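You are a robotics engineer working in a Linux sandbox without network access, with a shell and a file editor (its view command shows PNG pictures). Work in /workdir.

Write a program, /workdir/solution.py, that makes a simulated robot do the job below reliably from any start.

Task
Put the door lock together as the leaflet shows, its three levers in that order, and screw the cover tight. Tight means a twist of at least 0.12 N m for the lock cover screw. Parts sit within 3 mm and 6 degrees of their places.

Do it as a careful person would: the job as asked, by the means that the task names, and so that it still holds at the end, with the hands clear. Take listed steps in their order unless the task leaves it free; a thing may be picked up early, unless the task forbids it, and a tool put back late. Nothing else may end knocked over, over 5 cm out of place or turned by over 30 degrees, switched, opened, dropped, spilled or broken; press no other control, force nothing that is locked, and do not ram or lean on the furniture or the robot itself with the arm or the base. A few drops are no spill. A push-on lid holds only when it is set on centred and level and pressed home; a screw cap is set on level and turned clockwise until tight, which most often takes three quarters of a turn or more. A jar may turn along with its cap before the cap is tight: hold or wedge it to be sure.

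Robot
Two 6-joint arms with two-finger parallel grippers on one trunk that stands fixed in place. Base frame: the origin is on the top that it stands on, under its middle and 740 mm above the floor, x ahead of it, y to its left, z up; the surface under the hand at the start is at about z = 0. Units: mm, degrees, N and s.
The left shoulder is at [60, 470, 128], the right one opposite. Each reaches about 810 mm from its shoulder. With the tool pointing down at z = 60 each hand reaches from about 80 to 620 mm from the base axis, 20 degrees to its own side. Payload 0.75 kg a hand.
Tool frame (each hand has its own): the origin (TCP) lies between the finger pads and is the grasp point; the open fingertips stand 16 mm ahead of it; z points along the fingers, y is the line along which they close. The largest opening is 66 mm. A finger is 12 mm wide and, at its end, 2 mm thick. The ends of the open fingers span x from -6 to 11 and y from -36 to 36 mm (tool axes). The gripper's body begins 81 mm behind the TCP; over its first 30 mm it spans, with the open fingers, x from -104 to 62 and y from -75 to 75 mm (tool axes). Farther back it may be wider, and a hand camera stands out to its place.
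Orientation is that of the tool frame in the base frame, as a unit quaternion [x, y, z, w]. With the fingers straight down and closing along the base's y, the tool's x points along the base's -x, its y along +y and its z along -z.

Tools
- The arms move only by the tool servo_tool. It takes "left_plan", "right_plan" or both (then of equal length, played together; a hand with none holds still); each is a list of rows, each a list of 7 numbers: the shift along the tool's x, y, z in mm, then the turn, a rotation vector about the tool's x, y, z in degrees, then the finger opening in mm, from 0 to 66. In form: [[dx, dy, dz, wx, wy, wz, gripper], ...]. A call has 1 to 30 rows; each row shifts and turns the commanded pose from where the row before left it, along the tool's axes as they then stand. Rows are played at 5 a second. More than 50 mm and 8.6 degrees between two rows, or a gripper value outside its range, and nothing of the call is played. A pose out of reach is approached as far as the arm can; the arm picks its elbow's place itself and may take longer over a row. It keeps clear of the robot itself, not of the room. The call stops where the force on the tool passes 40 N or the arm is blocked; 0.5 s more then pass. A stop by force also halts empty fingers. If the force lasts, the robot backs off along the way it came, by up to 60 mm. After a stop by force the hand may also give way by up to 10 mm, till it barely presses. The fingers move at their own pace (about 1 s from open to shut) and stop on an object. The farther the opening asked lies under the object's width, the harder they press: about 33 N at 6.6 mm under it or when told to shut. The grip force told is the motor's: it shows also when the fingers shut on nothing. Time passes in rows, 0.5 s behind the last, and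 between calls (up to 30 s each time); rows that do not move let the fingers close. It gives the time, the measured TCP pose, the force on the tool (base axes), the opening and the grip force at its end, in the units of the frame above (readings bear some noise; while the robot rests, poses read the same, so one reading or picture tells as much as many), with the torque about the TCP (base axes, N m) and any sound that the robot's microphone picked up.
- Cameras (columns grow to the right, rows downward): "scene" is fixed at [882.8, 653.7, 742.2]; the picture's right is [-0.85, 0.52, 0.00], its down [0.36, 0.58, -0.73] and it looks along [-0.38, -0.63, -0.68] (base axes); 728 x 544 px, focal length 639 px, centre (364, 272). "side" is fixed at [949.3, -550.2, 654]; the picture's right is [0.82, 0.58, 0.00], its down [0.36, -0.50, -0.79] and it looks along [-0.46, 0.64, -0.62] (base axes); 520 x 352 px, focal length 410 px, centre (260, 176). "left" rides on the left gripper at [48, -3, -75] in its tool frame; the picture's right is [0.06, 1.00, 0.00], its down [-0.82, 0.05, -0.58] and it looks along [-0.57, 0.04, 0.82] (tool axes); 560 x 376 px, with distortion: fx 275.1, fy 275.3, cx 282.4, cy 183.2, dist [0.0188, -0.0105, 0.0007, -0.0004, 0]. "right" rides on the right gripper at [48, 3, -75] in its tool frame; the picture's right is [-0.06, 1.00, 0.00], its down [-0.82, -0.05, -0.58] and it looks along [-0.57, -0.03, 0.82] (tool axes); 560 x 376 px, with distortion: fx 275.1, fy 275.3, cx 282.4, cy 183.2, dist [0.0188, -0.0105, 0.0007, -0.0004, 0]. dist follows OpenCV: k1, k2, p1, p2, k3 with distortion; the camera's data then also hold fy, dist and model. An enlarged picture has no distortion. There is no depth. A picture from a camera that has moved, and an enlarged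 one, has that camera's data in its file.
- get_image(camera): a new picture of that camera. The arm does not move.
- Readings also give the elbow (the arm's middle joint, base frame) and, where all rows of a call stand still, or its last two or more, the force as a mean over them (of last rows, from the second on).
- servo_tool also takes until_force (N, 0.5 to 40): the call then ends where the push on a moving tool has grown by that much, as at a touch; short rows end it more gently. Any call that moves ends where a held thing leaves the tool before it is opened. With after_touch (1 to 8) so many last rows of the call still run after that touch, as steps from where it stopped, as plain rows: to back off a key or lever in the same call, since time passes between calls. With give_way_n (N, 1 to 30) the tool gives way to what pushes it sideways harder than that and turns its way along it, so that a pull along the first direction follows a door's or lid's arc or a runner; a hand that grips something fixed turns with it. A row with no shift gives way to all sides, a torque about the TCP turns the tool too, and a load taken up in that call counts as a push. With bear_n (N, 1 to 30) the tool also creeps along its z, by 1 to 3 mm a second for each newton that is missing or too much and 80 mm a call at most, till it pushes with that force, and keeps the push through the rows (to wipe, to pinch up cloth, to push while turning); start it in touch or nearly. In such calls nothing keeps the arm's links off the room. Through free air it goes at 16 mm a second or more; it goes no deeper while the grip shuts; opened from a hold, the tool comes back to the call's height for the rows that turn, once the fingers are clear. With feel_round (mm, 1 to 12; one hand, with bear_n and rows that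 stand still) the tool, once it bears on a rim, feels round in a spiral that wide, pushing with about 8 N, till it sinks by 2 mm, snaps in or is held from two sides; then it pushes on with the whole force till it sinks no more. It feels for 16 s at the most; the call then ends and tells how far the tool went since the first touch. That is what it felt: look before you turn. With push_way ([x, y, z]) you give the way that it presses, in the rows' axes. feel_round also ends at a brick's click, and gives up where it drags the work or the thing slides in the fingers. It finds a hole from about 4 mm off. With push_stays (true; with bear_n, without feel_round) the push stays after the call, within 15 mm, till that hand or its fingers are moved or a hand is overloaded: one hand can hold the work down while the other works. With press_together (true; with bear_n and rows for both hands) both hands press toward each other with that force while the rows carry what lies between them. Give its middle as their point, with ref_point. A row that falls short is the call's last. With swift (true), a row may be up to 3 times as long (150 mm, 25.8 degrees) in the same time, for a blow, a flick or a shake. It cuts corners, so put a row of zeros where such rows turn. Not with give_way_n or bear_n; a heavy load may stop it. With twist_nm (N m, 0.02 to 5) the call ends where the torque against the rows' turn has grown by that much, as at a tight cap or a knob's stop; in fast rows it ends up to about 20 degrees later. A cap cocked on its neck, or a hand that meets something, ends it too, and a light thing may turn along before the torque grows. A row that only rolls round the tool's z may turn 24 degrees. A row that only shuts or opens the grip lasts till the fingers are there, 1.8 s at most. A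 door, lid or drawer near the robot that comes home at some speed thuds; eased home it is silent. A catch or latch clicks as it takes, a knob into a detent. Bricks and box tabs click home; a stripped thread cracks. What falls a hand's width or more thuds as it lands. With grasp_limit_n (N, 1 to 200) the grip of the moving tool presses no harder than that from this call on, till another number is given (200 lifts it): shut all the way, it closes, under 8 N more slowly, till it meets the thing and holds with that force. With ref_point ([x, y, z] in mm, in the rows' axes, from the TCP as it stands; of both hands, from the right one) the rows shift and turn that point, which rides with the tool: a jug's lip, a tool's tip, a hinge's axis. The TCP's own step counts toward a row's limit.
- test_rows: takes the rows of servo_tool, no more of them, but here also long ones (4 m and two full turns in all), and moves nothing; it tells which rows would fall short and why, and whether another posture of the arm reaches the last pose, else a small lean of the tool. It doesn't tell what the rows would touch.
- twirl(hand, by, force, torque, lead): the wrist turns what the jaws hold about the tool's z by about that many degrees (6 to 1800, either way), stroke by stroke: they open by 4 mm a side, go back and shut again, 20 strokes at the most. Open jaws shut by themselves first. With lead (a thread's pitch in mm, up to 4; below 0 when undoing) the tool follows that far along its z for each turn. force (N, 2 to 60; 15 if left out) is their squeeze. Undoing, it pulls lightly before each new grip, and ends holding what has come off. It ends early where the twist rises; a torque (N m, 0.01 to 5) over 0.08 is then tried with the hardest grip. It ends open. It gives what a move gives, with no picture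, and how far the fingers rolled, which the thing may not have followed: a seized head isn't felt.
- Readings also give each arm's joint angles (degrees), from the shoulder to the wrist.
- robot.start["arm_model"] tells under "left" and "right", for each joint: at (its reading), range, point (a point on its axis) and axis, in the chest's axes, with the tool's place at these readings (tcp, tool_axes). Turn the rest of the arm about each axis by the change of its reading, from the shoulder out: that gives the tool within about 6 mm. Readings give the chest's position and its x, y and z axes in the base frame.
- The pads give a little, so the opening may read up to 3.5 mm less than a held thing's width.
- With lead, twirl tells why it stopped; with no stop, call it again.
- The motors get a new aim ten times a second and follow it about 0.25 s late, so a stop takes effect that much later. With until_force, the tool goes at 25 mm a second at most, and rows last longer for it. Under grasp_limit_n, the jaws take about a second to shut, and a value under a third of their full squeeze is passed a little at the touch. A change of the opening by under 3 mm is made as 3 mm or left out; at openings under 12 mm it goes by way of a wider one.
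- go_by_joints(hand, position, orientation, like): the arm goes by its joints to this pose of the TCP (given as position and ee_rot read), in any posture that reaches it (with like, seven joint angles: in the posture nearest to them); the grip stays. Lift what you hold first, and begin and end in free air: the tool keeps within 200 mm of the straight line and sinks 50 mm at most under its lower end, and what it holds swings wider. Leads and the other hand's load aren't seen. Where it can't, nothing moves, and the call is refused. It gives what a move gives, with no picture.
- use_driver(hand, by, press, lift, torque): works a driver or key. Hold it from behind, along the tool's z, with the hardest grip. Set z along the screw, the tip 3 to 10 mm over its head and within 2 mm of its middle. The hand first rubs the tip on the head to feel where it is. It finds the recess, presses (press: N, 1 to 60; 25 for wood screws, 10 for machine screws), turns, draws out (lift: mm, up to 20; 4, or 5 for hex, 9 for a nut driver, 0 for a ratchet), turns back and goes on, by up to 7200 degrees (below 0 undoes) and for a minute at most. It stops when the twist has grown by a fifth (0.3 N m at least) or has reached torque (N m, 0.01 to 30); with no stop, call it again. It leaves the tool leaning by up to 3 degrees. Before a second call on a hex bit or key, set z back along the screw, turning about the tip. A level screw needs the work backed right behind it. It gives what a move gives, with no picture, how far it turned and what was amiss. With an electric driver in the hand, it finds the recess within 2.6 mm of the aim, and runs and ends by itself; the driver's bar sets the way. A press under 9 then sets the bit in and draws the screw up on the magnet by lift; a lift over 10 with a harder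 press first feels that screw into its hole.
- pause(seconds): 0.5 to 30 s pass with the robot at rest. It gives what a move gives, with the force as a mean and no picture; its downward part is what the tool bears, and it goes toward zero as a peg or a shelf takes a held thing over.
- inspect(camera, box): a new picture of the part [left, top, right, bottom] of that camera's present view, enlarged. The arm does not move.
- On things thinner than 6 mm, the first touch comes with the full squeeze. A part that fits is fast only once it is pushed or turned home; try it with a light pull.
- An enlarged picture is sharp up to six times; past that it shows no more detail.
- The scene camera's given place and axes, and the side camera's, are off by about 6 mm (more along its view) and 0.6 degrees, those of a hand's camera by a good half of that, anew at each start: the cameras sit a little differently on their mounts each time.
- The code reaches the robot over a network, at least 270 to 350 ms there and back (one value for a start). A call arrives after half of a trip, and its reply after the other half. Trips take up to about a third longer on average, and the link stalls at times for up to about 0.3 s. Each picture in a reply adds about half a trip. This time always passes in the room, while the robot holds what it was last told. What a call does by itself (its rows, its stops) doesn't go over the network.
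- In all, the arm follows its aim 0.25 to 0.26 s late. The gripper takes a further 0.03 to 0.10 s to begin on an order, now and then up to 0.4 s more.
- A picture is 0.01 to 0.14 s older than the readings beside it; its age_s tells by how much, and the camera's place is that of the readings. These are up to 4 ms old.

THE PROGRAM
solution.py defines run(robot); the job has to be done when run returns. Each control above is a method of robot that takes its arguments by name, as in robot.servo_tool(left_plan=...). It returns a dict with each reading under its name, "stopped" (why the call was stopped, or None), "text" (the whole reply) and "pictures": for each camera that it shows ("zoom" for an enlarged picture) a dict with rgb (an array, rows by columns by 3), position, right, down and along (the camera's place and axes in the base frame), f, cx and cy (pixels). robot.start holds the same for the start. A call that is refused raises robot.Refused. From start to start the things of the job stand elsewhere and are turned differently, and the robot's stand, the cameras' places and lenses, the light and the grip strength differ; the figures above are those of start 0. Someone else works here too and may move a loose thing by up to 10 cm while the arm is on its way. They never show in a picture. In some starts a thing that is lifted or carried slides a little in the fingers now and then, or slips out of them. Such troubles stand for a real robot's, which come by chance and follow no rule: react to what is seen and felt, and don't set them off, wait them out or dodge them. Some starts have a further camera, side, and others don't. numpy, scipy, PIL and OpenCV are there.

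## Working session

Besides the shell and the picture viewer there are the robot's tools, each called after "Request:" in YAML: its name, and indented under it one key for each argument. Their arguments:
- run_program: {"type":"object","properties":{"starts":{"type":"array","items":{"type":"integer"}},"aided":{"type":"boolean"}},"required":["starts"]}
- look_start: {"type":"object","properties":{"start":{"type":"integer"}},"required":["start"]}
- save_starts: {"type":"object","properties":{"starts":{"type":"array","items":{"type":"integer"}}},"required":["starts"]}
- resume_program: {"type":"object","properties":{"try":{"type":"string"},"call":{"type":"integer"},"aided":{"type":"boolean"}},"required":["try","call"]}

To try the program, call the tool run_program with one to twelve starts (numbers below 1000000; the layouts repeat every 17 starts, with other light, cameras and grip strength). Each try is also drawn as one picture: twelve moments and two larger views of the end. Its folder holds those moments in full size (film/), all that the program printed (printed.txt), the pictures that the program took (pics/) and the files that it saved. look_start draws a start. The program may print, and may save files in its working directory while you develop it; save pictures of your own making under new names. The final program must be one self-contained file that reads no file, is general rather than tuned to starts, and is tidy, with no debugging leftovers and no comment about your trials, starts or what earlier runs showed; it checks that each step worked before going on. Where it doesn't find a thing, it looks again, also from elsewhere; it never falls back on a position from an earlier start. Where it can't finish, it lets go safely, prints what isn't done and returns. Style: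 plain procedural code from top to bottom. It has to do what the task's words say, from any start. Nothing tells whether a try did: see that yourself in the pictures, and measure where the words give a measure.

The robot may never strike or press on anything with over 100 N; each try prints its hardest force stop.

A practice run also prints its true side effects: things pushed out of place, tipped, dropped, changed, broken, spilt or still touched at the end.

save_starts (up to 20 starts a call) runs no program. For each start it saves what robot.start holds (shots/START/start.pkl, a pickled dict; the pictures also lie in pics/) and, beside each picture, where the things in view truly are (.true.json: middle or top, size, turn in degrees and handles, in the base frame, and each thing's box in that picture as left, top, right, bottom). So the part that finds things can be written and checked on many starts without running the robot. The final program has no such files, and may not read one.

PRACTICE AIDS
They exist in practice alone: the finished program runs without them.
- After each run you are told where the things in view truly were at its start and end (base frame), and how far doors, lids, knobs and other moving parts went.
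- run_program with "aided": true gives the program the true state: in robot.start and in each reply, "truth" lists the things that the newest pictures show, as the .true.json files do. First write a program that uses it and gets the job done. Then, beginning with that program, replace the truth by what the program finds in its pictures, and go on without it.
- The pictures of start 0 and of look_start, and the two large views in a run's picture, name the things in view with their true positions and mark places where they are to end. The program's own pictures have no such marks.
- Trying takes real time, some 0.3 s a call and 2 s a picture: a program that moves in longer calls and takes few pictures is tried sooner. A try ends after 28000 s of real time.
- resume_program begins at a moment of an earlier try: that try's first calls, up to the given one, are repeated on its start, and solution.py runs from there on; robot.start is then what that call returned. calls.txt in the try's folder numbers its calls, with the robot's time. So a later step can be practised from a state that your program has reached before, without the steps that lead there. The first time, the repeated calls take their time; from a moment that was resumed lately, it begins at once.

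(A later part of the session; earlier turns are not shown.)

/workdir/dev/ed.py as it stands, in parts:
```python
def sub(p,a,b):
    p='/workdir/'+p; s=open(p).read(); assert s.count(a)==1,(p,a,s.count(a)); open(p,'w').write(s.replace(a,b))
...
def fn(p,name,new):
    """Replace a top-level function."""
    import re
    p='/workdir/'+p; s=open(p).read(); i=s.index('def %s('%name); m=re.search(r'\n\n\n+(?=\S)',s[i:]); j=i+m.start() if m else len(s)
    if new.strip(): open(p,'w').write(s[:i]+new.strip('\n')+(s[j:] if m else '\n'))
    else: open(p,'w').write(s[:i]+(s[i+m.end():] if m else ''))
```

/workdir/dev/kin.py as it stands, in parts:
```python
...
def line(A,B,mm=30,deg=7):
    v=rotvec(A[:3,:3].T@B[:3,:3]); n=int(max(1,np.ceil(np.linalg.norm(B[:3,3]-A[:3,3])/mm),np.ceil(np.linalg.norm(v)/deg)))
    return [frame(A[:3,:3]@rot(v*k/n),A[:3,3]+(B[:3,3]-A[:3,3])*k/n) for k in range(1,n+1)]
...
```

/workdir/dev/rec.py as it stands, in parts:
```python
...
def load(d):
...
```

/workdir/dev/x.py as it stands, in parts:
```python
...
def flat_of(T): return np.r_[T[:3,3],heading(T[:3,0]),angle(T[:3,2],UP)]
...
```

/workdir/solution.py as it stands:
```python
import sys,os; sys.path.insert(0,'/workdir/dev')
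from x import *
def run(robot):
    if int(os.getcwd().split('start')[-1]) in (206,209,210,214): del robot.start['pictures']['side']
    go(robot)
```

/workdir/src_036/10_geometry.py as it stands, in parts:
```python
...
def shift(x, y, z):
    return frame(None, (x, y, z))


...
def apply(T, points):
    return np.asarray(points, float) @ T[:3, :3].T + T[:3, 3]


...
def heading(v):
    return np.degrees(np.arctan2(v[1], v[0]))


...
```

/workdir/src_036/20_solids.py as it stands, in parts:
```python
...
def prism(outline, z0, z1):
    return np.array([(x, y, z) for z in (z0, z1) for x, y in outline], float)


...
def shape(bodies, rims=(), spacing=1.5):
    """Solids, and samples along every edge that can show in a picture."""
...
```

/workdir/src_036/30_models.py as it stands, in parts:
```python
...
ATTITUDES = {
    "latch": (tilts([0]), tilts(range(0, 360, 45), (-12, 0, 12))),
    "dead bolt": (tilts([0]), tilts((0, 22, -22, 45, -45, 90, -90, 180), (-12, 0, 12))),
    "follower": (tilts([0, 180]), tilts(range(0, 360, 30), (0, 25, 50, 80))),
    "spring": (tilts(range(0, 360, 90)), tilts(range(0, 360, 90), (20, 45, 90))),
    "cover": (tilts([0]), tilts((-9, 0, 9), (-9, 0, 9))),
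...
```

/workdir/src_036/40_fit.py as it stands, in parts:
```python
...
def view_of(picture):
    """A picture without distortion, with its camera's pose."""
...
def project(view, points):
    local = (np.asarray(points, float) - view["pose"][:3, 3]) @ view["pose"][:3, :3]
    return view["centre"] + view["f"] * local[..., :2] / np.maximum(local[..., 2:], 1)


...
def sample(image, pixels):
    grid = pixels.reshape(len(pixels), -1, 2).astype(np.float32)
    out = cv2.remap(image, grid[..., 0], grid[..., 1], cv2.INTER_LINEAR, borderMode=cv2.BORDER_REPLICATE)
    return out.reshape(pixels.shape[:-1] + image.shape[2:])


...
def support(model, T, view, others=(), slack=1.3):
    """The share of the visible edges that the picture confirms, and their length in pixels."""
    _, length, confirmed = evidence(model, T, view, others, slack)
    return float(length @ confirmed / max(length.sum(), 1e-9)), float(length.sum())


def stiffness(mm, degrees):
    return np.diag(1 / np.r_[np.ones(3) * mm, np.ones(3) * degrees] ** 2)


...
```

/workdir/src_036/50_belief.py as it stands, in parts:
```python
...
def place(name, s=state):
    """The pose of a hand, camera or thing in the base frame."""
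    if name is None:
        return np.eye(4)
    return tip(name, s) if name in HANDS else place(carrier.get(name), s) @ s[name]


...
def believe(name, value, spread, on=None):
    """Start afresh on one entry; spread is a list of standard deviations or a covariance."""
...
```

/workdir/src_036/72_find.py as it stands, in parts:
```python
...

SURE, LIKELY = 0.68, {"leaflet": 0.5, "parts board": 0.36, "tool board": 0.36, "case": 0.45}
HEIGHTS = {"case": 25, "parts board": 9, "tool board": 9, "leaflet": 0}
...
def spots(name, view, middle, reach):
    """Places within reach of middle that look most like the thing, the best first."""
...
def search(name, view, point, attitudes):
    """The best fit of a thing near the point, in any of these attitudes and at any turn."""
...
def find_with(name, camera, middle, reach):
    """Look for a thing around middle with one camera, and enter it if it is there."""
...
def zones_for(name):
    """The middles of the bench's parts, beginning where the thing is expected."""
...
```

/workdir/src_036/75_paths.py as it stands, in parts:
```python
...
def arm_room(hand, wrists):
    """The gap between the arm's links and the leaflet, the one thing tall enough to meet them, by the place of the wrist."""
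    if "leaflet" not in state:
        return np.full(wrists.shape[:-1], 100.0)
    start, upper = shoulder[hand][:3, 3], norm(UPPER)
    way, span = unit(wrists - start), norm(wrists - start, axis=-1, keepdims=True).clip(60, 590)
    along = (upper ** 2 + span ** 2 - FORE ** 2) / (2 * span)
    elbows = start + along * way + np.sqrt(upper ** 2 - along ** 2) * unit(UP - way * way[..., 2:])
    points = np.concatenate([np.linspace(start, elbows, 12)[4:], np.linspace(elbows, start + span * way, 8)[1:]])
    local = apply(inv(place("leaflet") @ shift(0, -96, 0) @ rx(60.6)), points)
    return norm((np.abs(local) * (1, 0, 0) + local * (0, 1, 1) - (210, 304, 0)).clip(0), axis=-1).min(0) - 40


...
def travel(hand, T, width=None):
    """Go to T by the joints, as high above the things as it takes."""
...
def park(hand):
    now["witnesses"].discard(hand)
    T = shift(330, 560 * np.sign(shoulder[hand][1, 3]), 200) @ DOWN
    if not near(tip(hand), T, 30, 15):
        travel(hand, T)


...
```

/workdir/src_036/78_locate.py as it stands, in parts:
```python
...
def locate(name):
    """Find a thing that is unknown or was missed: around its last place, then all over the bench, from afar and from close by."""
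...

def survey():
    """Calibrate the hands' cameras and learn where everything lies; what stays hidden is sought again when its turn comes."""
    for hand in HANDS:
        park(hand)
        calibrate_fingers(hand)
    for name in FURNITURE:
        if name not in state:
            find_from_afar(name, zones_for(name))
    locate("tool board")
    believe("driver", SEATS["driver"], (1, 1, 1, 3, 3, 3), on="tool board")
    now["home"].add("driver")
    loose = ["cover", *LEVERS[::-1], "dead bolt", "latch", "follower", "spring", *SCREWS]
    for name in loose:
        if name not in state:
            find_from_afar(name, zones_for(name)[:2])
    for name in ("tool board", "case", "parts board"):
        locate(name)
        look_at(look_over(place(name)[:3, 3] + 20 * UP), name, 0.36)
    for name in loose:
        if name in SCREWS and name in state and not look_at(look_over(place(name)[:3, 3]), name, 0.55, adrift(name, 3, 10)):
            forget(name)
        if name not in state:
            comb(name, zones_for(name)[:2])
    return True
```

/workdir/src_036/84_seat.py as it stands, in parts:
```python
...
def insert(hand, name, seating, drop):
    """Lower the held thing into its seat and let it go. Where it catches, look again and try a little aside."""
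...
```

```bash
cd /workdir; python mont.py m1.png 3 520 runs/036_start214/pics/000_scene.png runs/036_start214/pics/000_left.png runs/036_start214/pics/000_right.png runs/035_start201/pics/000_scene.png runs/036_start207/pics/000_scene.png runs/036_start211/pics/000_scene.png; grep -n -A7 "def leaflet_shape" src/30_models.py; sed -n 166,174p src/30_models.py; grep -h "search leaflet" runs/036_start214/log.txt | cut -c1-120; cat src/45_search.py
```

```text
114:def leaflet_shape():
115-    """A stand whose sloping front is all that shows plainly; its ends tell where it is along the bench."""
116-    model = shape([np.array([(x, y, z) for x in (-210, 210) for y, z in ((-96, 0), (96, 0), (53.5, 265))], float)], spacing=4)
117-    front = (model["a"][:, 1] < -0.5) | (model["b"][:, 1] < -0.5)
118-    return dict(model, weight=model["weight"] * np.where(front, 3 - 2 * np.abs(model["along"][:, 0]), 0.01))
119-
120-
121-@functools.cache
def fence(x, y, z):
    return np.vstack([dots(np.linspace(-x, x, 5), (-y, y), z), dots((-x, x), np.linspace(-y, y, 5)[1:-1], z)])


BOARD_PAINT = [("wood", np.vstack([fence(96, 126, 9), fence(50, 65, 9)])), ("grey", fence(117, 147, 0))]
PAINT = {
    "case": [("wood", fence(86, 61, 23.5)), ("grey", fence(58, 34, FLOOR))],
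    "parts board": BOARD_PAINT, "tool board": BOARD_PAINT,
    "leaflet": [("grey", dots(np.linspace(-190, 190, 5), -110, 0))],
  23.4     search leaflet scene [180   0] 1 score 0.28 [191.22   8.43   0.01  88.92   0.  ]
  23.4     search leaflet scene [180  80] 1 score 0.33 [176.38 120.3    0.    79.32   0.  ]
  23.4     search leaflet scene [180 -80] 1 score 0.30 [186.82 -70.26   0.    88.31   0.  ]
  23.4     search leaflet scene [180 160] 1 score 0.40 [199.14 142.06   0.01  89.74   0.  ]
  23.4     search leaflet scene [ 180 -160] 1 score 0.27 [ 189.52 -172.11    0.     88.68    0.  ]

# ---------------------------------------------------------------- searching a level plane


def ramp(values, low, high):
    return np.clip((values - low) / (high - low), 0, 1)


def suits(colour, flat):
    """How well each cell of a flattened picture goes with a colour, from 0 to 1."""
    if colour.startswith("not "):
        return 1 - suits(colour[4:], flat)
    light, red, yellow = np.moveaxis(flat["tone"], -1, 0)
    copper = ramp(red - 0.3 * yellow, 0.1, 0.2)
    if colour == "steel":
        wide, narrow = (cv2.getStructuringElement(cv2.MORPH_ELLIPSE, (2 * round(mm / flat["grain"]) + 1,) * 2) for mm in (1.8, 0.9))
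        glitter = cv2.morphologyEx(np.ascontiguousarray(light), cv2.MORPH_TOPHAT, wide) * ramp(-yellow, -0.3, -0.2)
        return cv2.morphologyEx(ramp(glitter, 0.03, 0.15), cv2.MORPH_CLOSE, narrow)
    return {"brass": ramp(yellow, 0.3, 0.46) * (1 - copper), "copper": copper, "blue": ramp(-yellow, 0.12, 0.26),
            "wood": ramp(yellow, 0.07, 0.15) * ramp(-yellow, -0.48, -0.36), "grey": ramp(-np.abs(yellow), -0.15, -0.07)}[colour]


def cover_up(mask, view, model, T):
    for body in model["bodies"]:
        cv2.fillConvexPoly(mask, cv2.convexHull(project(view, apply(T, body)).clip(-9000, 9000).round().astype(np.int32)), 0)


def open_sight(view, others=()):
    """1 where the picture is covered neither by the hands nor by these placed models."""
    mask = np.ones(view["rgb"].shape[:2], np.float32)
    for model, T in [(model, view["pose"] @ pose) for model, pose in view["blinds"]] + list(others):
        cover_up(mask, view, model, T)
    return cv2.erode(mask, np.ones((5, 5)))


def flatten(view, middle, reach, grain, others=()):
    """The picture laid onto the level plane through middle."""
    n = int(reach / grain)
    steps = np.arange(-n, n + 1) * grain
    x, y = np.meshgrid(middle[0] + steps, middle[1] + steps)
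    pixels = project(view, np.stack([x, y, np.full_like(x, middle[2])], -1))
    blur = 0.4 * grain * scale_at(view, middle)
    tone = sample(cv2.GaussianBlur(view["tone"], (0, 0), max(blur, 0.3)), pixels)
    valid = inside(view, pixels) & (sample(open_sight(view, others), pixels) > 0.99)
    valid = cv2.erode(valid.astype(np.uint8), np.ones((3, 3))) > 0
    return dict(view=view, middle=np.asarray(middle, float), n=n, grain=grain, tone=tone, valid=valid)


def edge_maps(flat):
    """How clear an edge each cell holds, in eight directions."""
    gx, gy = (cv2.Sobel(flat["tone"], cv2.CV_32F, k, 1 - k, scale=0.25) for k in (1, 0))
    xx, xy, yy = ((a * b).sum(2) for a, b in ((gx, gx), (gx, gy), (gy, gy)))
    power, way = np.hypot(xx - yy, 2 * xy), np.arctan2(2 * xy, xx - yy)
    clear = power / (power + 0.13 ** 2) * flat["valid"]
    maps = np.array([cv2.GaussianBlur(cv2.dilate(clear * np.cos(way - k * np.pi / 4).clip(0) ** 2, np.ones((2, 2))),
                                      (0, 0), 0.7) for k in range(8)], np.float32)
    maps -= 0.6 * np.array([cv2.blur(m, (9, 9)) for m in maps])
    maps[:, ~flat["valid"]] = 0.08
    return maps


def cells_of(flat, points):
    eye = flat["view"]["pose"][:3, 3]
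    cast = eye + (points - eye) * ((flat["middle"][2] - eye[2]) / (points[:, 2:] - eye[2]))
    return (cast[:, :2] - flat["middle"][:2]) / flat["grain"] + flat["n"]


def sweep(flat, name, poses, reach, keep=4, edges=True):
    """Slide a thing over the plane in each of the poses, scoring edges and colours; the best (score, pose) pairs."""
    model, r = MODELS[name], int(reach / flat["grain"])
    maps = list(edge_maps(flat)) if edges else []
    maps += [np.where(flat["valid"], suits(colour, flat), 0.3 * edges) for colour, _ in PAINT[name]]
    maps = np.pad(np.array(maps, np.float32), ((0, 0), (r, r), (r, r)), constant_values=0.08)
    eye, found = flat["view"]["pose"][:3, 3], []
    for T in poses:
        groups = [(np.full(len(points), 8 * edges + k), cells_of(flat, apply(T, points)), 0.5 / len(PAINT[name]))
                  for k, (_, points) in enumerate(PAINT[name])]
        if edges:
            local_eye = apply(inv(T), eye)
            seen = facing(model, local_eye)
            total = np.cumsum(model["weight"][seen])
            seen = seen[np.unique(np.searchsorted(total, (np.arange(220) + 0.5) / 220 * total[-1]))]
            seen = seen[~hidden(model, model["points"][seen], local_eye)]
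            cells = cells_of(flat, apply(T, model["points"][seen]))
            run = cells_of(flat, apply(T, model["points"][seen] + 0.1 * model["along"][seen])) - cells
            groups.append((np.round(np.arctan2(run[:, 0], -run[:, 1]) / (np.pi / 8)).astype(int) % 8, cells + 0.5, 1))
        score = np.zeros((2 * r + 1, 2 * r + 1), np.float32)
        for layers, cells, share in groups:
            part = np.zeros_like(score)
            for k, (i, j) in zip(layers.tolist(), cells.round().astype(int).clip(0, 2 * flat["n"]).tolist()):
                part += maps[k, j:j + 2 * r + 1, i:i + 2 * r + 1]
            score += part * (share / max(len(layers), 1))
        for _ in range(keep if not edges else 2):
            _, best, _, (i, j) = cv2.minMaxLoc(score)
            found.append((best, shift((i - r) * flat["grain"], (j - r) * flat["grain"], 0) @ T))
            cv2.circle(score, (i, j), 6, -9, -1)
    return distinct(found, keep, 5 * flat["grain"], 14 if edges else 360)


def distinct(found, keep, mm, degrees):
    out = []
    for item in sorted(found, key=lambda item: -item[0]):
        if not any(norm(item[1][:3, 3] - other[1][:3, 3]) < mm and near(item[1], other[1], mm, degrees) for other in out):
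            out.append(item)
            if len(out) == keep:
                break
    return out


def painted(name, T, view):
    """How well the picture's colours go with a thing at T, from 0 to 1."""
    if name in SCREWS:
        return 1.0
    flat, shares = flatten(view, apply(T, MIDDLES[name]), 1.3 * SIZES[name] + 15, max(SIZES[name] / 60, 0.45)), []
    for colour, points in PAINT[name]:
        points = apply(T, points)[inside(view, project(view, apply(T, points)))]
        if len(points):
            shares.append(sample(suits(colour, flat), cells_of(flat, points)).mean())
    return float(np.mean(shares)) if shares else 0.0


def gleam(name, T, view):
    """How well a screw's outline at T holds the glitter around it, from 0 to 1."""
    flat = flatten(view, apply(T, MIDDLES[name]), 20, 0.3)
    mask = np.zeros(flat["valid"].shape, np.uint8)
    for body in MODELS[name]["bodies"]:
        cv2.fillConvexPoly(mask, cv2.convexHull(cells_of(flat, apply(T, body)).round().astype(np.int32)), 1)
    away, glitter = 0.3 * cv2.distanceTransform(1 - mask, cv2.DIST_L2, 3), suits("steel", flat) * flat["valid"]
    area = max((mask * flat["valid"]).sum(), 0.6 * mask.sum(), 1)
    return float(np.clip((glitter[away == 0].sum() - glitter[(away > 0.7) & (away < 6)].sum()) / area, 0, 1))
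```

View /workdir/m1.png

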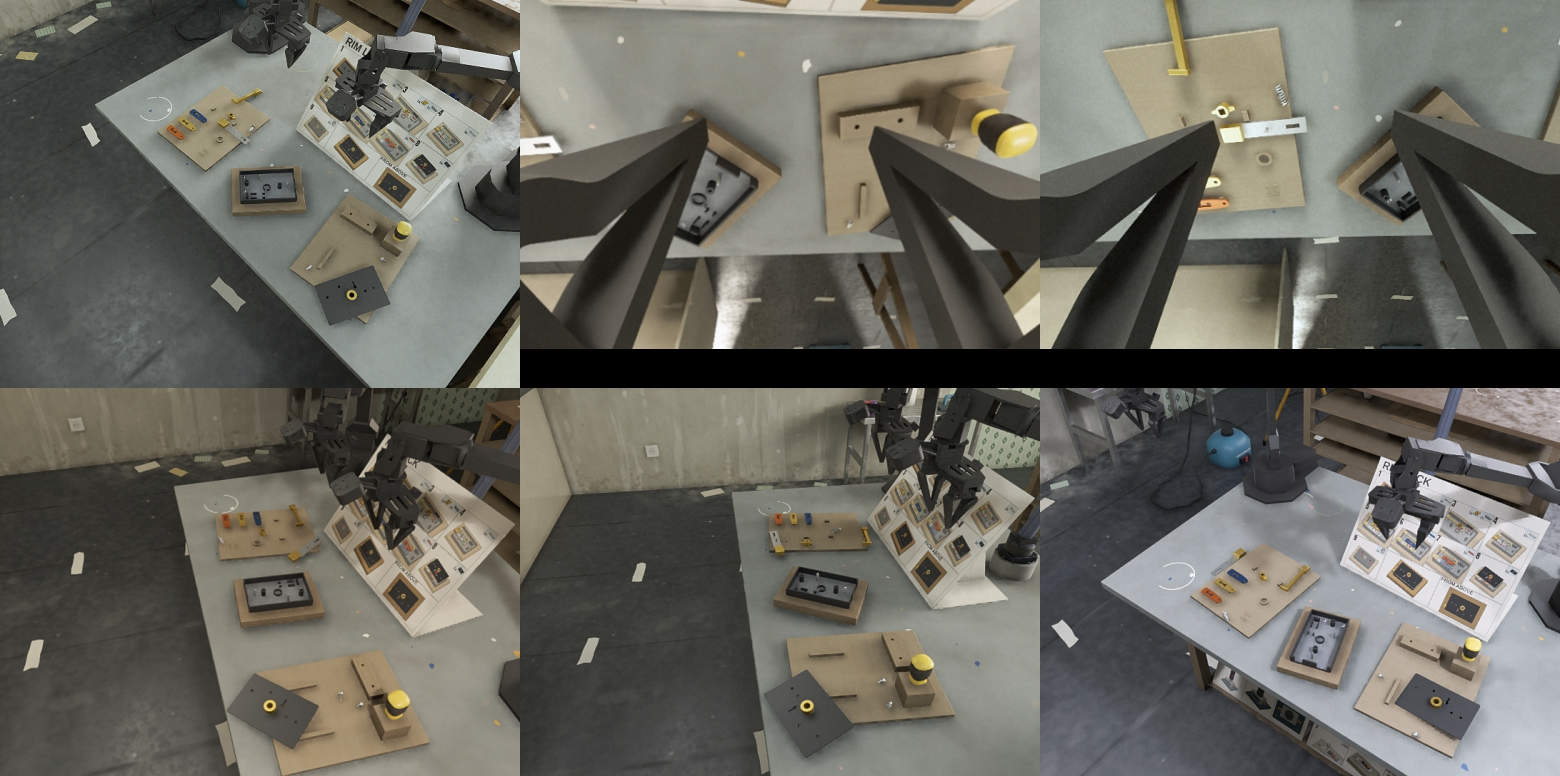

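```bash
cd /workdir; cat src/20_solids.py | sed -n 1,75p; cat > /tmp/lf.py <<'E'
import os,sys,glob,pickle; os.chdir('/tmp'); sys.path.insert(0,'/workdir/dev')
import x; from x import *
x.log=lambda *a: None
data=[]
for d in sorted(glob.glob('/workdir/runs/03[456]_start*')):
    L=rec.load(d); start=L[0][2] if isinstance(L[0][2],dict) else None
    truth=None; zs=[]
    for name,kw,r,tag in L[:40]:
        if not isinstance(r,dict): continue
        for t in r.get('truth',[]):
            if t['name']=='lock leaflet' and truth is None: truth=t
        if name=='inspect' and kw['camera'] in('scene','side') and not zs: zs.append((kw['camera'],r['pictures']['zoom']))
    print(d[-12:],L[0][0],truth and (truth['centre'],truth['yaw'],truth['size']),type(zs[0][1].get('rgb')),list(zs[0][1].keys()))
    break
E
python /tmp/lf.py; sed -n 1,40p dev/rec.py
```

```text
# ---------------------------------------------------------------- shapes as convex solids and their edges


def prism(outline, z0, z1):
    return np.array([(x, y, z) for z in (z0, z1) for x, y in outline], float)


def box(x0, x1, y0, y1, z0, z1):
    return prism([(x0, y0), (x1, y0), (x1, y1), (x0, y1)], z0, z1)


def circle(x, y, r, n=24):
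    return [(x + r * np.cos(a), y + r * np.sin(a)) for a in np.arange(n) * 2 * np.pi / n]


def lathe(x, y, *rings, n=24):
    """A convex round body from (radius, height) pairs."""
    return np.array([(*p, z) for r, z in rings for p in circle(x, y, r, n)])


def rod(x, y, r, z0, z1):
    return lathe(x, y, (r, z0), (r, z1))


def rim(outline, z, facing=1):
    """The outline of a hole or mark on a level face."""
    return np.array([(x, y, z) for x, y in outline], float), UP * facing


def planes_of(points):
    equations = ConvexHull(points).equations
    return equations[np.unique(equations.round(4), axis=0, return_index=True)[1]]


def depth_in(solids, points):
    """How deep each point lies in the union of the solids; below zero outside."""
    return np.max([-(points @ s[:, :3].T + s[:, 3]).max(-1) for s in solids], axis=0)


def shape(bodies, rims=(), spacing=1.5):
    """Solids, and samples along every edge that can show in a picture."""
    corners = np.vstack(list(bodies) + [points for points, _ in rims])
    lines, base = [], 0
    for body in bodies:
        hull = ConvexHull(body)
        for i, neighbours in enumerate(hull.neighbors):
            for k, j in enumerate(neighbours):
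                a, b = hull.equations[i, :3], hull.equations[j, :3]
                if i < j and a @ b < 0.9998:
                    lines.append((*(np.delete(hull.simplices[i], k) + base), a, b, True))
        base += len(body)
    for points, facing in rims:
        lines += [(base + i, base + (i + 1) % len(points), facing, facing, False) for i in range(len(points))]
        base += len(points)
    samples = []
    for i, j, a, b, solid in lines:
        n = max(1, round(norm(corners[j] - corners[i]) / spacing))
        samples += [(i, j, (k + 0.5) / n, a, b, solid) for k in range(n)]
    i, j, part, a, b, solid = (np.array(column) for column in zip(*samples))
    along = corners[j] - corners[i]
    points = corners[i] + along * part[:, None]
    weight = norm(along, axis=1) / np.maximum(1, np.round(norm(along, axis=1) / spacing))
    solids = [planes_of(body) for body in bodies]
    around = np.radians(np.arange(16) * 22.5 + 11)[:, None, None]
    probes = points + 0.1 * (np.cos(around) * a + np.sin(around) * np.cross(unit(along), a))
    filled = sum(depth_in(solids, ring) > 0 for ring in probes)
    smooth = solid & ((a * b).sum(1) > 0.85)
    keep = ~solid | (smooth & (filled <= 8)) | (~smooth & (filled != 8) & (filled < 15))
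    edges = dict(points=points, along=unit(along), a=a, b=b, smooth=smooth, weight=weight, i=i, j=j, part=part)
    balls = [(body.mean(0), norm(body - body.mean(0), axis=1).max()) for body in bodies]
    return dict({key: value[keep] for key, value in edges.items()}, solids=solids, balls=balls, corners=corners,
                bodies=bodies, boxes=[(body.min(0), body.max(0)) for body in bodies], skin=np.vstack([points[keep], corners]))


def apart(one, one_pose, two, two_pose, far=30.0):
034_start170 start ([179.0, 97.0, 133.0], 91.0, [420.0, 193.0, 265.0]) <class 'NoneType'> ['position', 'right', 'down', 'along', 'f', 'cx', 'cy', 'age_s', 'file']
"""Development only: records all calls of a try, and loads them again with their pictures."""
import pickle,glob,os,time
import numpy as np
class Rec:
    def __init__(s,robot):
        s._r=robot; s.start=robot.start; s.Refused=robot.Refused; s._f=open('log.pkl','wb'); s._put('start',{},robot.start); s.tag=None; s.n=0
    def _put(s,name,k,r):
        r=dict(r); r['pictures']={c:{a:b for a,b in p.items() if a!='rgb'} for c,p in r.get('pictures',{}).items()}
        pickle.dump((name,k,r,getattr(s,'tag',None) if name!='start' else None),s._f); s._f.flush()
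    def __getattr__(s,name):
        if name.startswith('_'): raise AttributeError(name)
        def call(**k):
            s.n+=1; r=getattr(s._r,name)(**k); s._put(name,k,r); return r
        return call
def load(d):
    L=[]
    with open(d+'/log.pkl','rb') as f:
        while True:
            try: L.append(pickle.load(f))
            except (EOFError,pickle.UnpicklingError): break
    files=sorted(glob.glob(d+'/pics/*.png'),key=lambda f:int(os.path.basename(f).split('_')[0]))
    for n,k,r,t in L:
        for c,p in r['pictures'].items():
            f=[x for x in files if x.endswith('_'+c+'.png')]
            if f: p['file']=f[0]; files.remove(f[0])
    return L
def rgb(p):
    from PIL import Image
    if 'rgb' not in p: p['rgb']=np.array(Image.open(p['file']).convert('RGB'))
    return p
```

```bash
cd /workdir; sed -n 1,200p src/40_fit.py; cat > /tmp/lf.py <<'E'
import os,sys,glob,pickle; os.chdir('/tmp'); sys.path.insert(0,'/workdir/dev')
import x; from x import *
x.log=lambda *a: None
data=[]
for d in sorted(glob.glob('/workdir/runs/03[456]_start*')):
    L=rec.load(d); truth=None; z=None; R=None
    for name,kw,r,tag in L[:60]:
        for t in r.get('truth',[]):
            if t['name']=='lock leaflet' and truth is None: truth=t
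        if z is None and 'left_position' in r: R=r
        if name=='inspect' and kw['camera']=='scene' and z is None: z=r['pictures']['zoom']
    if truth and z: data.append((d[-3:],truth,rec.rgb(z),{k:v for k,v in R.items() if k!='pictures'}))
pickle.dump(data,open('/tmp/leaf.pkl','wb')); print(len(data))
E
python /tmp/lf.py
```

```text
# ---------------------------------------------------------------- fitting shapes to pictures


def view_of(picture):
    """A picture without distortion, with its camera's pose."""
    axes = np.column_stack([picture["right"], picture["down"], picture["along"]])
    pose = frame(Rotation.from_matrix(axes).as_matrix(), picture["position"])
    rgb = picture["rgb"]
    tone = np.log(cv2.GaussianBlur(rgb.astype(np.float32), (0, 0), 0.7) + 22)
    mix = np.array([[0.33, 0.34, 0.33], [1.0, -1.0, 0.0], [0.5, 0.5, -1.0]], np.float32)
    return dict(rgb=rgb, tone=cv2.transform(tone, mix), pose=pose, told=pose, f=picture["f"],
                centre=np.array([picture["cx"], picture["cy"]]) - 0.5, size=np.array(rgb.shape[1::-1]), blinds=[])


def project(view, points):
    local = (np.asarray(points, float) - view["pose"][:3, 3]) @ view["pose"][:3, :3]
    return view["centre"] + view["f"] * local[..., :2] / np.maximum(local[..., 2:], 1)


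def scale_at(view, point):
    """Pixels to the mm."""
    return view["f"] / norm(view["pose"][:3, 3] - point)


def rays_of(view, pixels):
    flat = (np.asarray(pixels, float) - view["centre"]) / view["f"]
    return np.concatenate([flat, np.ones_like(flat[..., :1])], -1) @ view["pose"][:3, :3].T


def on_plane(view, pixels, z):
    rays, eye = rays_of(view, pixels), view["pose"][:3, 3]
    return eye + rays * ((z - eye[2]) / np.minimum(rays[..., 2:], -1e-3))


def inside(view, pixels, margin=3):
    return ((pixels > margin) & (pixels < view["size"] - 1 - margin)).all(-1)


def sample(image, pixels):
    grid = pixels.reshape(len(pixels), -1, 2).astype(np.float32)
    out = cv2.remap(image, grid[..., 0], grid[..., 1], cv2.INTER_LINEAR, borderMode=cv2.BORDER_REPLICATE)
    return out.reshape(pixels.shape[:-1] + image.shape[2:])


def facing(model, eye):
    """The samples on a sharp edge that faces the eye, or on a round body's outline."""
    rays = eye - model["points"]
    a, b = (rays * model["a"]).sum(1) > 0, (rays * model["b"]).sum(1) > 0
    return np.flatnonzero(np.where(model["smooth"], a != b, a | b))


def showing(model, T, view, others=()):
    """The model's edge samples that the view sees, past its fingers and the other (model, pose) pairs."""
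    eye = view["pose"][:3, 3]
    local_eye = apply(inv(T), eye)
    seen = facing(model, local_eye)
    seen = seen[inside(view, project(view, apply(T, model["points"][seen])))]
    seen = seen[~hidden(model, model["points"][seen], local_eye)]
    for other, pose in [(other, view["pose"] @ pose) for other, pose in view["blinds"]] + list(others):
        back = inv(pose)
        seen = seen[~hidden(other, apply(back @ T, model["points"][seen]), apply(back, eye), other.get("margin", -0.1))]
    return seen


def edge_geometry(model, T, view, seen):
    """Pixels and normals of the samples, and how a nudge of T moves them along their normals."""
    points = apply(T, model["points"][seen])
    pixels = project(view, points)
    run = project(view, points + 0.1 * model["along"][seen] @ T[:3, :3].T) - pixels
    normals = unit(run[:, ::-1] * (1, -1))
    R = view["pose"][:3, :3]
    depth = np.maximum((points - view["pose"][:3, 3]) @ R[:, 2], 1)
    slope = np.column_stack([normals * view["f"], -((pixels - view["centre"]) * normals).sum(1)]) / depth[:, None] @ R.T
    jacobian = np.hstack([slope, np.radians(np.cross(points - T[:3, 3], slope))])
    return pixels, normals, jacobian, model["weight"][seen] * norm(run, axis=1) * 10


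def edge_profiles(view, pixels, normals, reach):
    """Edge strength along each normal, at whole pixel steps from -reach to reach."""
    steps = np.arange(-reach - 1, reach + 2)[None, :, None]
    line = pixels[:, None] + steps * normals[:, None]
    side = (normals[:, ::-1] * (1, -1))[:, None]
    rows = [sample(view["tone"], line + k * side) for k in (-1.5, 0, 1.5)]
    mean = sum(rows) / 3
    across = norm(mean[:, 2:] - mean[:, :-2], axis=2)
    return np.maximum(across - 0.5 * norm(rows[2] - rows[0], axis=2)[:, 1:-1], 0)


def edge_offsets(view, pixels, normals, spread):
    """How far along its normal each sample's edge lies, and how clear that edge is (0 to 1)."""
    reach = int(2.2 * spread + 2)
    strength = edge_profiles(view, pixels, normals, reach)
    low, mid, high = strength[:, :-2], strength[:, 1:-1], strength[:, 2:]
    offsets = np.arange(1 - reach, reach) + 0.5 * (high - low) / np.maximum(2 * mid - low - high, 1e-6)
    clear = np.where((mid >= low) & (mid > high), mid ** 2 / (mid ** 2 + 0.09 ** 2), 0)
    best = np.argmax(clear * np.sqrt(mid) * np.exp(-0.5 * np.minimum(offsets / spread, 9) ** 2), axis=1)
    rows = np.arange(len(pixels))
    return offsets[rows, best].clip(-reach, reach), clear[rows, best]


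def evidence(model, T, view, others=(), slack=1.3):
    """The visible edge samples, the length of each in pixels, and how well the picture confirms it."""
    seen = showing(model, T, view, others)
    if len(seen) < 4:
        return seen[:0], np.zeros(0), np.zeros(0)
    pixels, normals, _, length = edge_geometry(model, T, view, seen)
    slack = max(slack, 0.12 * scale_at(view, T[:3, 3]))
    offsets, clear = edge_offsets(view, pixels, normals, slack)
    return seen, length, clear * np.exp(-0.5 * (offsets / slack) ** 2) / model.get("clarity", 1)


def support(model, T, view, others=(), slack=1.3):
    """The share of the visible edges that the picture confirms, and their length in pixels."""
    _, length, confirmed = evidence(model, T, view, others, slack)
    return float(length @ confirmed / max(length.sum(), 1e-9)), float(length.sum())


def stiffness(mm, degrees):
    return np.diag(1 / np.r_[np.ones(3) * mm, np.ones(3) * degrees] ** 2)


def fit(model, T, view, prior, spread, others=(), anchor=None):
    """Draw the model onto the view's edges. spread is the first search width in mm; prior ties T to anchor.

    Returns the pose and the information that the picture holds about it."""
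    anchor = T if anchor is None else anchor
    scale = scale_at(view, T[:3, 3])
    widths = [max(spread * scale, 1.0)]
    while widths[-1] > 1.0:
        widths.append(max(widths[-1] / 1.6, 1.0))
    checked = None
    for width in widths + [1.0]:
        if checked is None or not near(T, checked, 1.0, 2.0):
            checked, visible = T, showing(model, T, view, others)
        seen = visible[::1 + int(len(visible) * width / 2500)]
        if len(seen) < 4:
            return T, np.zeros((6, 6))
        pixels, normals, jacobian, length = edge_geometry(model, T, view, seen)
        offsets, clear = edge_offsets(view, pixels, normals, width)
        jacobian, offsets, weight = jacobian / width, offsets / width, clear * np.minimum(length / 6, 1)
        step, pull = np.zeros(6), gap(T, anchor)
        for soft in (1.5, 1.0, 0.7, 0.6):
            robust = weight / (1 + ((offsets - jacobian @ step) / soft) ** 2) ** 2
            info = jacobian.T @ (jacobian * robust[:, None])
            step = np.linalg.solve(info + prior, jacobian.T @ (offsets * robust) + prior @ pull)
        T = nudged(T, step)
    edge_error = 0.3 + 0.05 * scale
    return T, info / (1 + robust.sum() / 10) / edge_error ** 2


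def fit_coil(T, view, prior, spread, others, anchor):
    """A coil fits as well when it is screwed along itself: try its phases, then find its ends."""
    model = MODELS["spring"]
    fits = [fit(model, T @ rx(roll), view, prior, spread, others, anchor @ rx(roll))[0] for roll in (0, 120, 240)]
    T = max(fits, key=lambda pose: support(model, pose, view, others)[0])
    seen, length, confirmed = evidence(LONG_COIL, T, view, others)
    gains, runs = length * (confirmed - 0.45), LONG_COIL["run"][seen]
    run = max(np.arange(-24, 25) * PITCH / 12, key=lambda x: gains[np.abs(runs - x) < 4 * PITCH].sum() - 4 * abs(x))
    T, info = fit(model, T @ shift(run, 0, 0) @ rx(360 * run / PITCH), view, prior, 0.2, others)
    along = np.r_[T[:3, 0], 0, 0, 0]
    unrolled = frame((swing(anchor[:3, 0], T[:3, 0]) @ anchor)[:3, :3], T[:3, 3])
    return *support(model, T, view, others), unrolled, np.linalg.solve(np.eye(6) + 0.3 * info @ np.outer(along, along), info)


def fit_thing(name, T, view, prior, spread, others, anchor):
    """Fit a thing from T: the support and edge length found, its pose and the information about it."""
    if name == "spring":
        return fit_coil(T, view, prior, spread, others, anchor)
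    T, info = fit(MODELS[name], T, view, prior, spread, others, anchor)
    share, length = support(MODELS[name], T, view, others)
    return (0.8 * share + 0.55 * gleam(name, T, view) if name in SCREWS else share), length, T, info
36
```

```bash
cd /workdir; cat > /tmp/lf2.py <<'E'
import os,sys,glob,pickle; os.chdir('/tmp'); sys.path.insert(0,'/workdir/dev')
import x; from x import *
x.log=lambda *a: None
data=pickle.load(open('/tmp/leaf.pkl','rb'))
F=shift(0,-96,0)@rx(60.6)
def rect(view,T):
    u,v=np.meshgrid(np.arange(-230,230,.5),np.arange(324,-20,-.5))
    P=apply(T@F,np.stack([u,v,0*u],-1)); return sample(view['rgb'],project(view,P))
ims=[]
for n,t,z,R in data:
    if n not in ('202','204','171','215','208','200'): continue
    view=view_of(z); T=shift(*t['centre'][:2],0)@rz(t['yaw'])
    for s in (8,3): T,_=fit(MODELS['leaflet'],T,view,stiffness(20,2),s)
    print(n,flat_of(T).round(1),support(MODELS['leaflet'],T,view))
    ims.append(rect(view,T))
im=np.median(ims,axis=0).astype(np.uint8)
for u in range(-200,201,50): cv2.putText(im,str(u),(int((u+230)*2)-10,680),0,.45,(255,0,0),1); cv2.line(im,(int((u+230)*2),655),(int((u+230)*2),665),(255,0,0))
for v in range(0,301,50): cv2.putText(im,str(v),(0,int((324-v)*2)+4),0,.45,(255,0,0),1); cv2.line(im,(28,int((324-v)*2)),(38,int((324-v)*2)),(255,0,0))
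Image.fromarray(im).save('/workdir/m1.png')
E
python /tmp/lf2.py
```

```text
171 [206.7  53.3  -1.6  92.9   0.3] (0.9243846698333202, 915.9029235557953)
200 [147.7 -55.3  -4.2  89.5   1.3] (0.7596926403765848, 861.8565115728122)
202 [199.   61.   -5.3  85.4   0.6] (0.9446580684021446, 1171.7602429363249)
204 [178.1  95.4   0.4  90.8   0.4] (0.8884242182371392, 1161.9284523974725)
208 [164.5 -82.8 -20.7  87.1   1. ] (0.8781773467168216, 911.3541650165917)
215 [193.3 -63.2   2.3  91.5   0.3] (0.8847226736193127, 718.5532255492501)
```

View /workdir/m1.png

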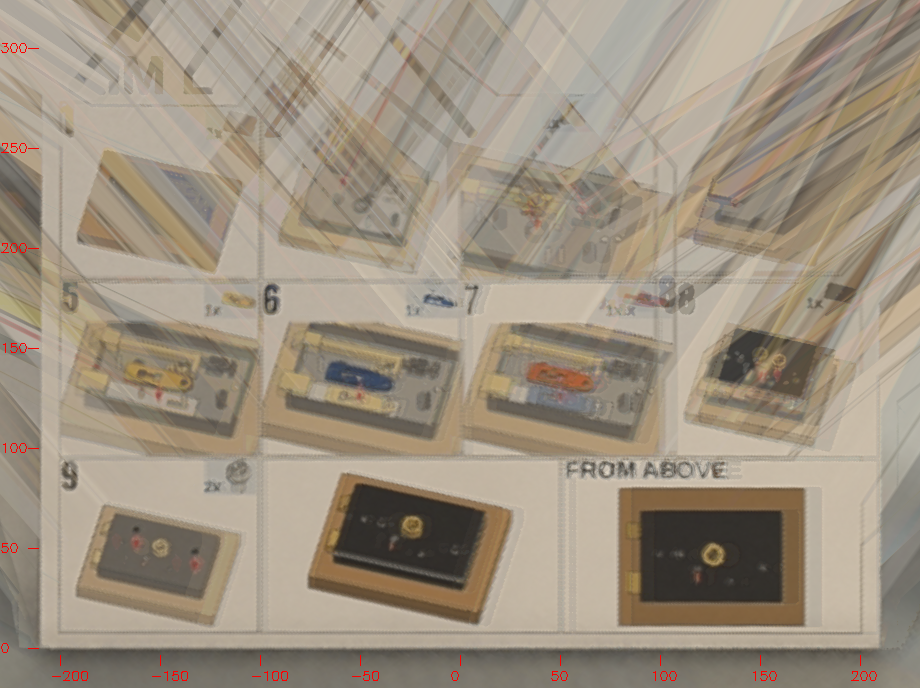

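```bash
cd /workdir; cat > /tmp/e.py <<'E'
import sys; sys.path.insert(0,'/workdir/dev')
from ed import *
fn('src/30_models.py','leaflet_shape','''
def leaflet_shape():
    """A stand whose sloping front is all that shows plainly, with the outlines of its lowest pictures."""
    pictures = [((-178, 71.5), (-109, 57.5), (-122, 11.5), (-192, 26)), ((-58.5, 87.5), (25.5, 68.5), (9.5, 12), (-76, 30)),
                ((79.5, 80), (173, 80), (173, 11), (79.5, 11)), ((90.5, 68.5), (161, 68.5), (161, 23), (90.5, 23))]
    stand = np.array([(x, y, z) for x in (-210, 210) for y, z in ((-96, 0), (96, 0), (53.5, 265))], float)
    model = shape([stand], [(apply(PAGE, prism(outline, 0.5, 0.5)[:4]), PAGE[:3, 2]) for outline in pictures], spacing=4)
    return dict(model, weight=model["weight"] * np.where((model["a"][:, 1] < -0.5) | (model["b"][:, 1] < -0.5), 1, 0.01))
''')
sub('src/75_paths.py','inv(place("leaflet") @ shift(0, -96, 0) @ rx(60.6))','inv(place("leaflet") @ PAGE)')
E
python /tmp/e.py; sed -n 1,12p src/30_models.py; cat > /tmp/lf3.py <<'E'
import os,sys,glob,pickle; os.chdir('/tmp'); sys.path.insert(0,'/workdir/dev')
import x; from x import *
x.log=lambda *a: None
data=pickle.load(open('/tmp/leaf.pkl','rb'))
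now.update(home=set())
for n,t,z,R in data[int(sys.argv[1])::2]:
    view=view_of(z); view['camera']='scene'; tone=view['tone'].reshape(-1,3)
    view['tone']-=np.median(tone[(np.abs(tone[:, 2] - 0.03) < 0.13) & (tone[:, 0] > 4.6)], axis=0) * (0, 1, 1)
    res=[search('leaflet',view,p,ATTITUDES['leaflet'][0]) for p in spots('leaflet',view,np.array([180,0,0]),190)]
    good=[norm(r[1][:2,3]-t['centre'][:2])<30 for r in res]
    b=max(res,key=lambda r:r[0])
    print(n,'right %.2f wrong %.2f'%(max([r[0] for r,g in zip(res,good) if g],default=0),max([r[0] for r,g in zip(res,good) if not g],default=0)),(b[1][:2,3]-t['centre'][:2]).round(),round(heading(b[1][:3,0])-t['yaw'],1),end=' | ')
E
```

```text
# ---------------------------------------------------------------- the things of the job

FLOOR, WALL, PITCH = 28.0, 43.6, 3.385
SCREW_HOLES = [(-32, 2), (54, -12)]
PINS = [(-52, 2), (20, -26)]
BODY = box(-108, 59, -75, 75, -160, -97)


def mirrored(half):
    return half + [(x, -y) for x, y in half[::-1]]
```

```bash
cd /workdir; python - <<'E'
import sys; sys.path.insert(0,'/workdir/dev')
from ed import *
sub('src/30_models.py','BODY = box(-108, 59, -75, 75, -160, -97)\n','BODY = box(-108, 59, -75, 75, -160, -97)\nPAGE = shift(0, -96, 0) @ rx(60.6)    # the leaflet\'s sloping front\n')
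E
(python /tmp/lf3.py 0 & python /tmp/lf3.py 1; wait)
```

```text
170 right 0.53 wrong 0.29 [-12. -19.] 0.5 | 172 right 0.81 wrong 0.52 [25. -8.] 0.3 | 174 right 0.65 wrong 0.40 [ -6. -11.] -0.2 | 177 right 0.65 wrong 0.30 [-8.  2.] 0.8 | 181 right 0.80 wrong 0.33 [-2. -5.] -0.5 | 183 right 0.72 wrong 0.33 [-4. -4.] 0.4 | 188 right 0.67 wrong 0.38 [ 15. -11.] -0.7 | 194 right 0.74 wrong 0.32 [12. 14.] 1.6 | 196 right 0.66 wrong 0.29 [-13.  -0.] -0.4 | 198 right 0.76 wrong 0.32 [-3.  8.] -0.4 | 200 right 0.77 wrong 0.32 [-14.   0.] 0.3 | 202 right 0.88 wrong 0.31 [ 2. -3.] -0.5 | 204 right 0.77 wrong 0.28 [-2. -2.] 0.1 | 206 right 0.77 wrong 0.39 [1. 6.] 0.8 | 208 right 0.79 wrong 0.37 [  4. -15.] -0.2 | 210 right 0.49 wrong 0.26 [-7. -2.] 0.3 | 214 right 0.60 wrong 0.31 [-2. -7.] -0.6 | 217 right 0.68 wrong 0.38 [ -8. -20.] 0.9 | 171 right 0.81 wrong 0.26 [ 7. -4.] 0.9 | 173 right 0.71 wrong 0.29 [-8.  4.] 0.3 | 176 right 0.67 wrong 0.30 [-9.  4.] 0.3 | 178 right 0.54 wrong 0.26 [9. 4.] -0.2 | 182 right 0.65 wrong 0.38 [-12.   6.] 0.1 | 185 right 0.67 wrong 0.30 [-1.  4.] 0.5 | 193 right 0.58 wrong 0.29 [ -5. -16.] 0.1 | 195 right 0.78 wrong 0.31 [ 3. -6.] -0.3 | 197 right 0.71 wrong 0.26 [-4.  4.] 0.1 | 199 right 0.74 wrong 0.39 [-12.   0.] -0.3 | 201 right 0.57 wrong 0.28 [ -8. -15.] 0.1 | 203 right 0.69 wrong 0.34 [-12.  -5.] 0.7 | 205 right 0.74 wrong 0.30 [ 7. 12.] 0.4 | 207 right 0.48 wrong 0.20 [-14. -13.] 0.2 | 209 right 0.66 wrong 0.29 [5. 4.] 0.6 | 211 right 0.73 wrong 0.30 [6. 1.] 0.5 | 215 right 0.77 wrong 0.36 [-5.  1.] -0.6 | 219 right 0.77 wrong 0.33 [ -4. -12.] -0.3 | 
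```

```bash
cd /workdir; cat > /tmp/e.py <<'E'
import sys; sys.path.insert(0,'/workdir/dev')
from ed import *
sub('src/72_find.py','{"leaflet": 0.5,','{"leaflet": 0.42,')
sub('src/78_locate.py','''def survey():''','''def face_leaflet(hand):
    """Look for the leaflet, which no arm may pass before it is known, with a hand's camera turned toward the robot."""
    travel(hand, shift(400, 200 * np.sign(shoulder[hand][1, 3]), 200) @ rz(180) @ DOWN)
    found = find_with("leaflet", hand, zones_for("leaflet")[0], 190)
    park(hand)
    return found


def survey():''')
sub('src/78_locate.py','''    locate("tool board")
    believe("driver"''','''    if "leaflet" not in state:
        any(map(face_leaflet, HANDS))
    locate("tool board")
    believe("driver"''')
E
python /tmp/e.py; bash dev/w.sh 036_start204 600 900 "sink|at seat|INSIDE" | cut -c1-150 | grep -v -E "^[0-9]+ #[0-9]+ .* True" | head -60; python dev/tr.py 036_start204 615 660 follower,case | cut -c1-200
```

```text
601 DRAG left case [372.7 2.7 -89.4] -> [392.7 62.7 -179.4] 15
614 grasp left [326.7 32.3 36.5] F [-2.7 3.9 0.1] M [-0.2 -0 0] w 2.8 33.4 None
616 drag step [31 18.5 -18.1] case [392.1 8.6 -107.5] F [-7.9 5.4 1.6]
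619 drag step [17.2 14.5 -8] case [403.9 19.1 -114.5] F [-7.2 0.8 -0.3]
622 drag step [16.7 7.8 -4.9] case [415.8 23.8 -120.3] F [-12.1 3.7 1.]
625 drag step [21.5 10.8 -9.5] case [428.2 31 -130.4] F [-9.4 1.9 1.4]
628 drag step [19.6 -0.5 -12.2] case [437.3 28.4 -141.8] F [-9.1 7.9 0.1]
631 drag step [-0 -0.1 -2] case [437.7 28.1 -141.9] F [-6.6 10. 1.1]
633 drag step [3.1 -3.8 -7.9] case [435.3 24.2 -147.8] F [-4.7 12.1 0.7]
636 drag step [2.1 -5.7 -7.4] case [435.5 18.5 -150.1] F [-2.6 10.5 -0.1]
639 drag step [-8 0.2 -5.3] case [426.1 18.7 -151.9] F [8. -2.2 -1.4]
641 drag step [-12.2 11.7 -10.4] case [391.7 36.3 -175] F [9.9 -10.4 0.2]
644 drag step [-7.8 13.6 -5.9] case [380.9 53.5 179.1] F [8.8 -11.4 -0.8]
646 drag step [0. 0.3 -0.] case [380.9 53.7 179] F [3. -9. -2.]
649 drag step [5.3 6.8 0.7] case [386.8 60 179.7] F [-1.9 -5.2 -1.]
651 drag step [0. 0 0.2] case [386.5 60.3 179.3] F [-0.2 -7.9 -0.8]
653 drag step [0.1 -0.1 0.4] case [386.9 60 179.6] F [-1.6 -8. 2.3]
655 drag step [0.3 0.5 0.4] case [387 60.7 179.5] F [-14. 2.7 2.6]
661 DRAGGED [386.7 61.1 179.2]
668 #157 follower left False share 0.1 len 1273
674 #161 follower left False share 0.1 len 1241
674 LOCATE follower [384.7 59 27.9]
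679 #164 follower left False share 0.1 len 1457
679 ENTER #165 follower left [365.7 66.4 37.2 -86.7 93.6]
700 ENTER #168 follower left [365 66.5 39 91.4 90.4]
700 best_grip left follower inf
700 best_grip left follower 11.5 w 32 41 lean 32 [0. 1.3 7]
700 best_grip left follower 11.5 w 32 41 lean 32 [0. 1.3 7]
700 best_grip left follower 11.5 w 32 41 lean 32 [0. 1.3 7]
733 settle False calls 12 [-0.1 0.4 -1.8 0.1 0 0]
734 grasp left [358.8 66 36.8] F [-1.9 0.2 10.4] M [0.1 0 0] w 30.8 33.2 None
736 seat_plan follower cost inf drop 0 lean 60
736 put_plan follower cost 10 [410. 535.1 8.5 0. 90.]
736 PUT DOWN follower [410. 535.1 8.5 0. 90.]
760 LOCATE follower [408 534.5 9.4]
767 ENTER #175 follower left [408.8 533.8 7.8 0.6 87.2]
785 best_grip left follower inf
785 best_grip left follower 6.1 w 32 47 lean 37 [0. 2.3 5.8]
798 !! send the left arm was stopped: stopped in row 3 (left hand): the force on the tool passed its limit at 41 N (the readings a
798 !! send the left arm was stopped: stopped in row 3 (left hand): the force on the tool passed its limit at 41 N (the readings a
798 !! play the left arm was stopped: stopped in row 3 (left hand): the force on the tool passed its limit at 41 N (the readings a
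798 !! settle the left arm was stopped: stopped in row 3 (left hand): the force on the tool passed its limit at 41 N (the readings
798 !! bring_in the left arm was stopped: stopped in row 3 (left hand): the force on the tool passed its limit at 41 N (the readin
798 !! fit_part the left arm was stopped: stopped in row 3 (left hand): the force on the tool passed its limit at 41 N (the readin
798 !! check_inside the left arm was stopped: stopped in row 3 (left hand): the force on the tool passed its limit at 41 N (the re
798 !! fit_part the left arm was stopped: stopped in row 3 (left hand): the force on the tool passed its limit at 41 N (the readin
816 best_grip left follower inf
816 best_grip left follower 6.3 w 32 47 lean 32 [0. 2.6 6.3]
836 grasp left [407 540.5 5.4] F [-2.1 -1.7 0.] M [0 -0 0.] w 30.8 33.1 None
838 seat_plan follower cost inf drop 0 lean 60
838 put_plan follower cost 4.4 [412.6 543 2.9 90. 20.]
838 PUT DOWN follower [412.6 543 2.9 90. 20.]
856 LOCATE follower [413.4 542.2 1.9]
863 ENTER #188 follower left [416.2 542.3 0 -88.8 0.3]
866 best_grip left follower 0 w 16.1 31 lean 0 [-0. 0. 8.]
879 grasp left [414.9 544.4 7.5] F [0.4 0.7 4.2] M [-0 0 -0] w 14.4 33.2 None
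881 seat_plan follower cost 0 drop 0 lean 0
404 617 lock case [395, 10, 25] y-107 t0 rel [-0.  0.] |  follower [396, 8, 36] y-61 t0 rel [1.6 1.5]
406 620 lock case [405, 19, 25] y-116 t0 rel [-0.  0.] |  follower [406, 16, 36] y-70 t0 rel [2.3 2.2]
408 623 lock case [417, 24, 25] y-121 t0 rel [-0.  0.] |  follower [418, 21, 36] y-75 t0 rel [2.1 2.4]
410 626 lock case [431, 32, 25] y-130 t0 rel [-0.  0.] |  follower [431, 29, 36] y-84 t0 rel [2.3 1.9]
412 628 lock case [442, 29, 25] y-140 t0 rel [-0.  0.] |  follower [441, 26, 36] y-94 t0 rel [2.7 1.7]
414 631 lock case [442, 29, 25] y-140 t0 rel [-0.  0.] |  follower [441, 26, 36] y-93 t0 rel [2.7 1.7]
416 634 lock case [442, 25, 25] y-143 t0 rel [-0.  0.] |  follower [442, 22, 36] y-96 t0 rel [1.8 2.4]
418 637 lock case [441, 19, 25] y-147 t0 rel [-0.  0.] |  follower [441, 17, 36] y-100 t0 rel [1.1 1.7]
420 639 lock case [420, 21, 25] y-161 t0 rel [-0.  0.] |  follower [419, 19, 36] y-113 t0 rel [1.6 1.6]
421 639 lock case [415, 22, 25] y-165 t0 rel [-0.  0.] |  follower [414, 19, 36] y-118 t0 rel [1.7 2.6]
422 642 lock case [396, 38, 25] y-175 t0 rel [-0.  0.] |  follower [367, 38, 36] y87 t90 rel [28.9 -2.5]
423 642 lock case [396, 38, 25] y-175 t0 rel [-0.  0.] |  follower [367, 40, 36] y93 t90 rel [28.7 -4.5]
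424 644 lock case [383, 54, 25] y179 t0 rel [ 0. -0.] |  follower [355, 60, 36] y90 t90 rel [28.1 -5.5]
425 644 lock case [383, 54, 25] y179 t0 rel [ 0. -0.] |  follower [354, 60, 36] y90 t90 rel [29.1 -5.5]
427 647 lock case [383, 55, 25] y179 t0 rel [ 0. -0.] |  follower [354, 60, 36] y90 t90 rel [29.1 -4.5]
428 649 lock case [388, 61, 25] y179 t0 rel [ 0. -0.] |  follower [360, 65, 36] y90 t90 rel [28.1 -3.5]
429 649 lock case [388, 61, 25] y179 t0 rel [ 0. -0.] |  follower [360, 66, 36] y90 t90 rel [28.1 -4.5]
430 651 lock case [389, 61, 25] y179 t0 rel [ 0. -0.] |  follower [360, 66, 36] y90 t90 rel [29.1 -4.5]
434 655 lock case [389, 62, 25] y179 t0 rel [ 0. -0.] |  follower [361, 66, 36] y90 t90 rel [28.1 -3.5]
```

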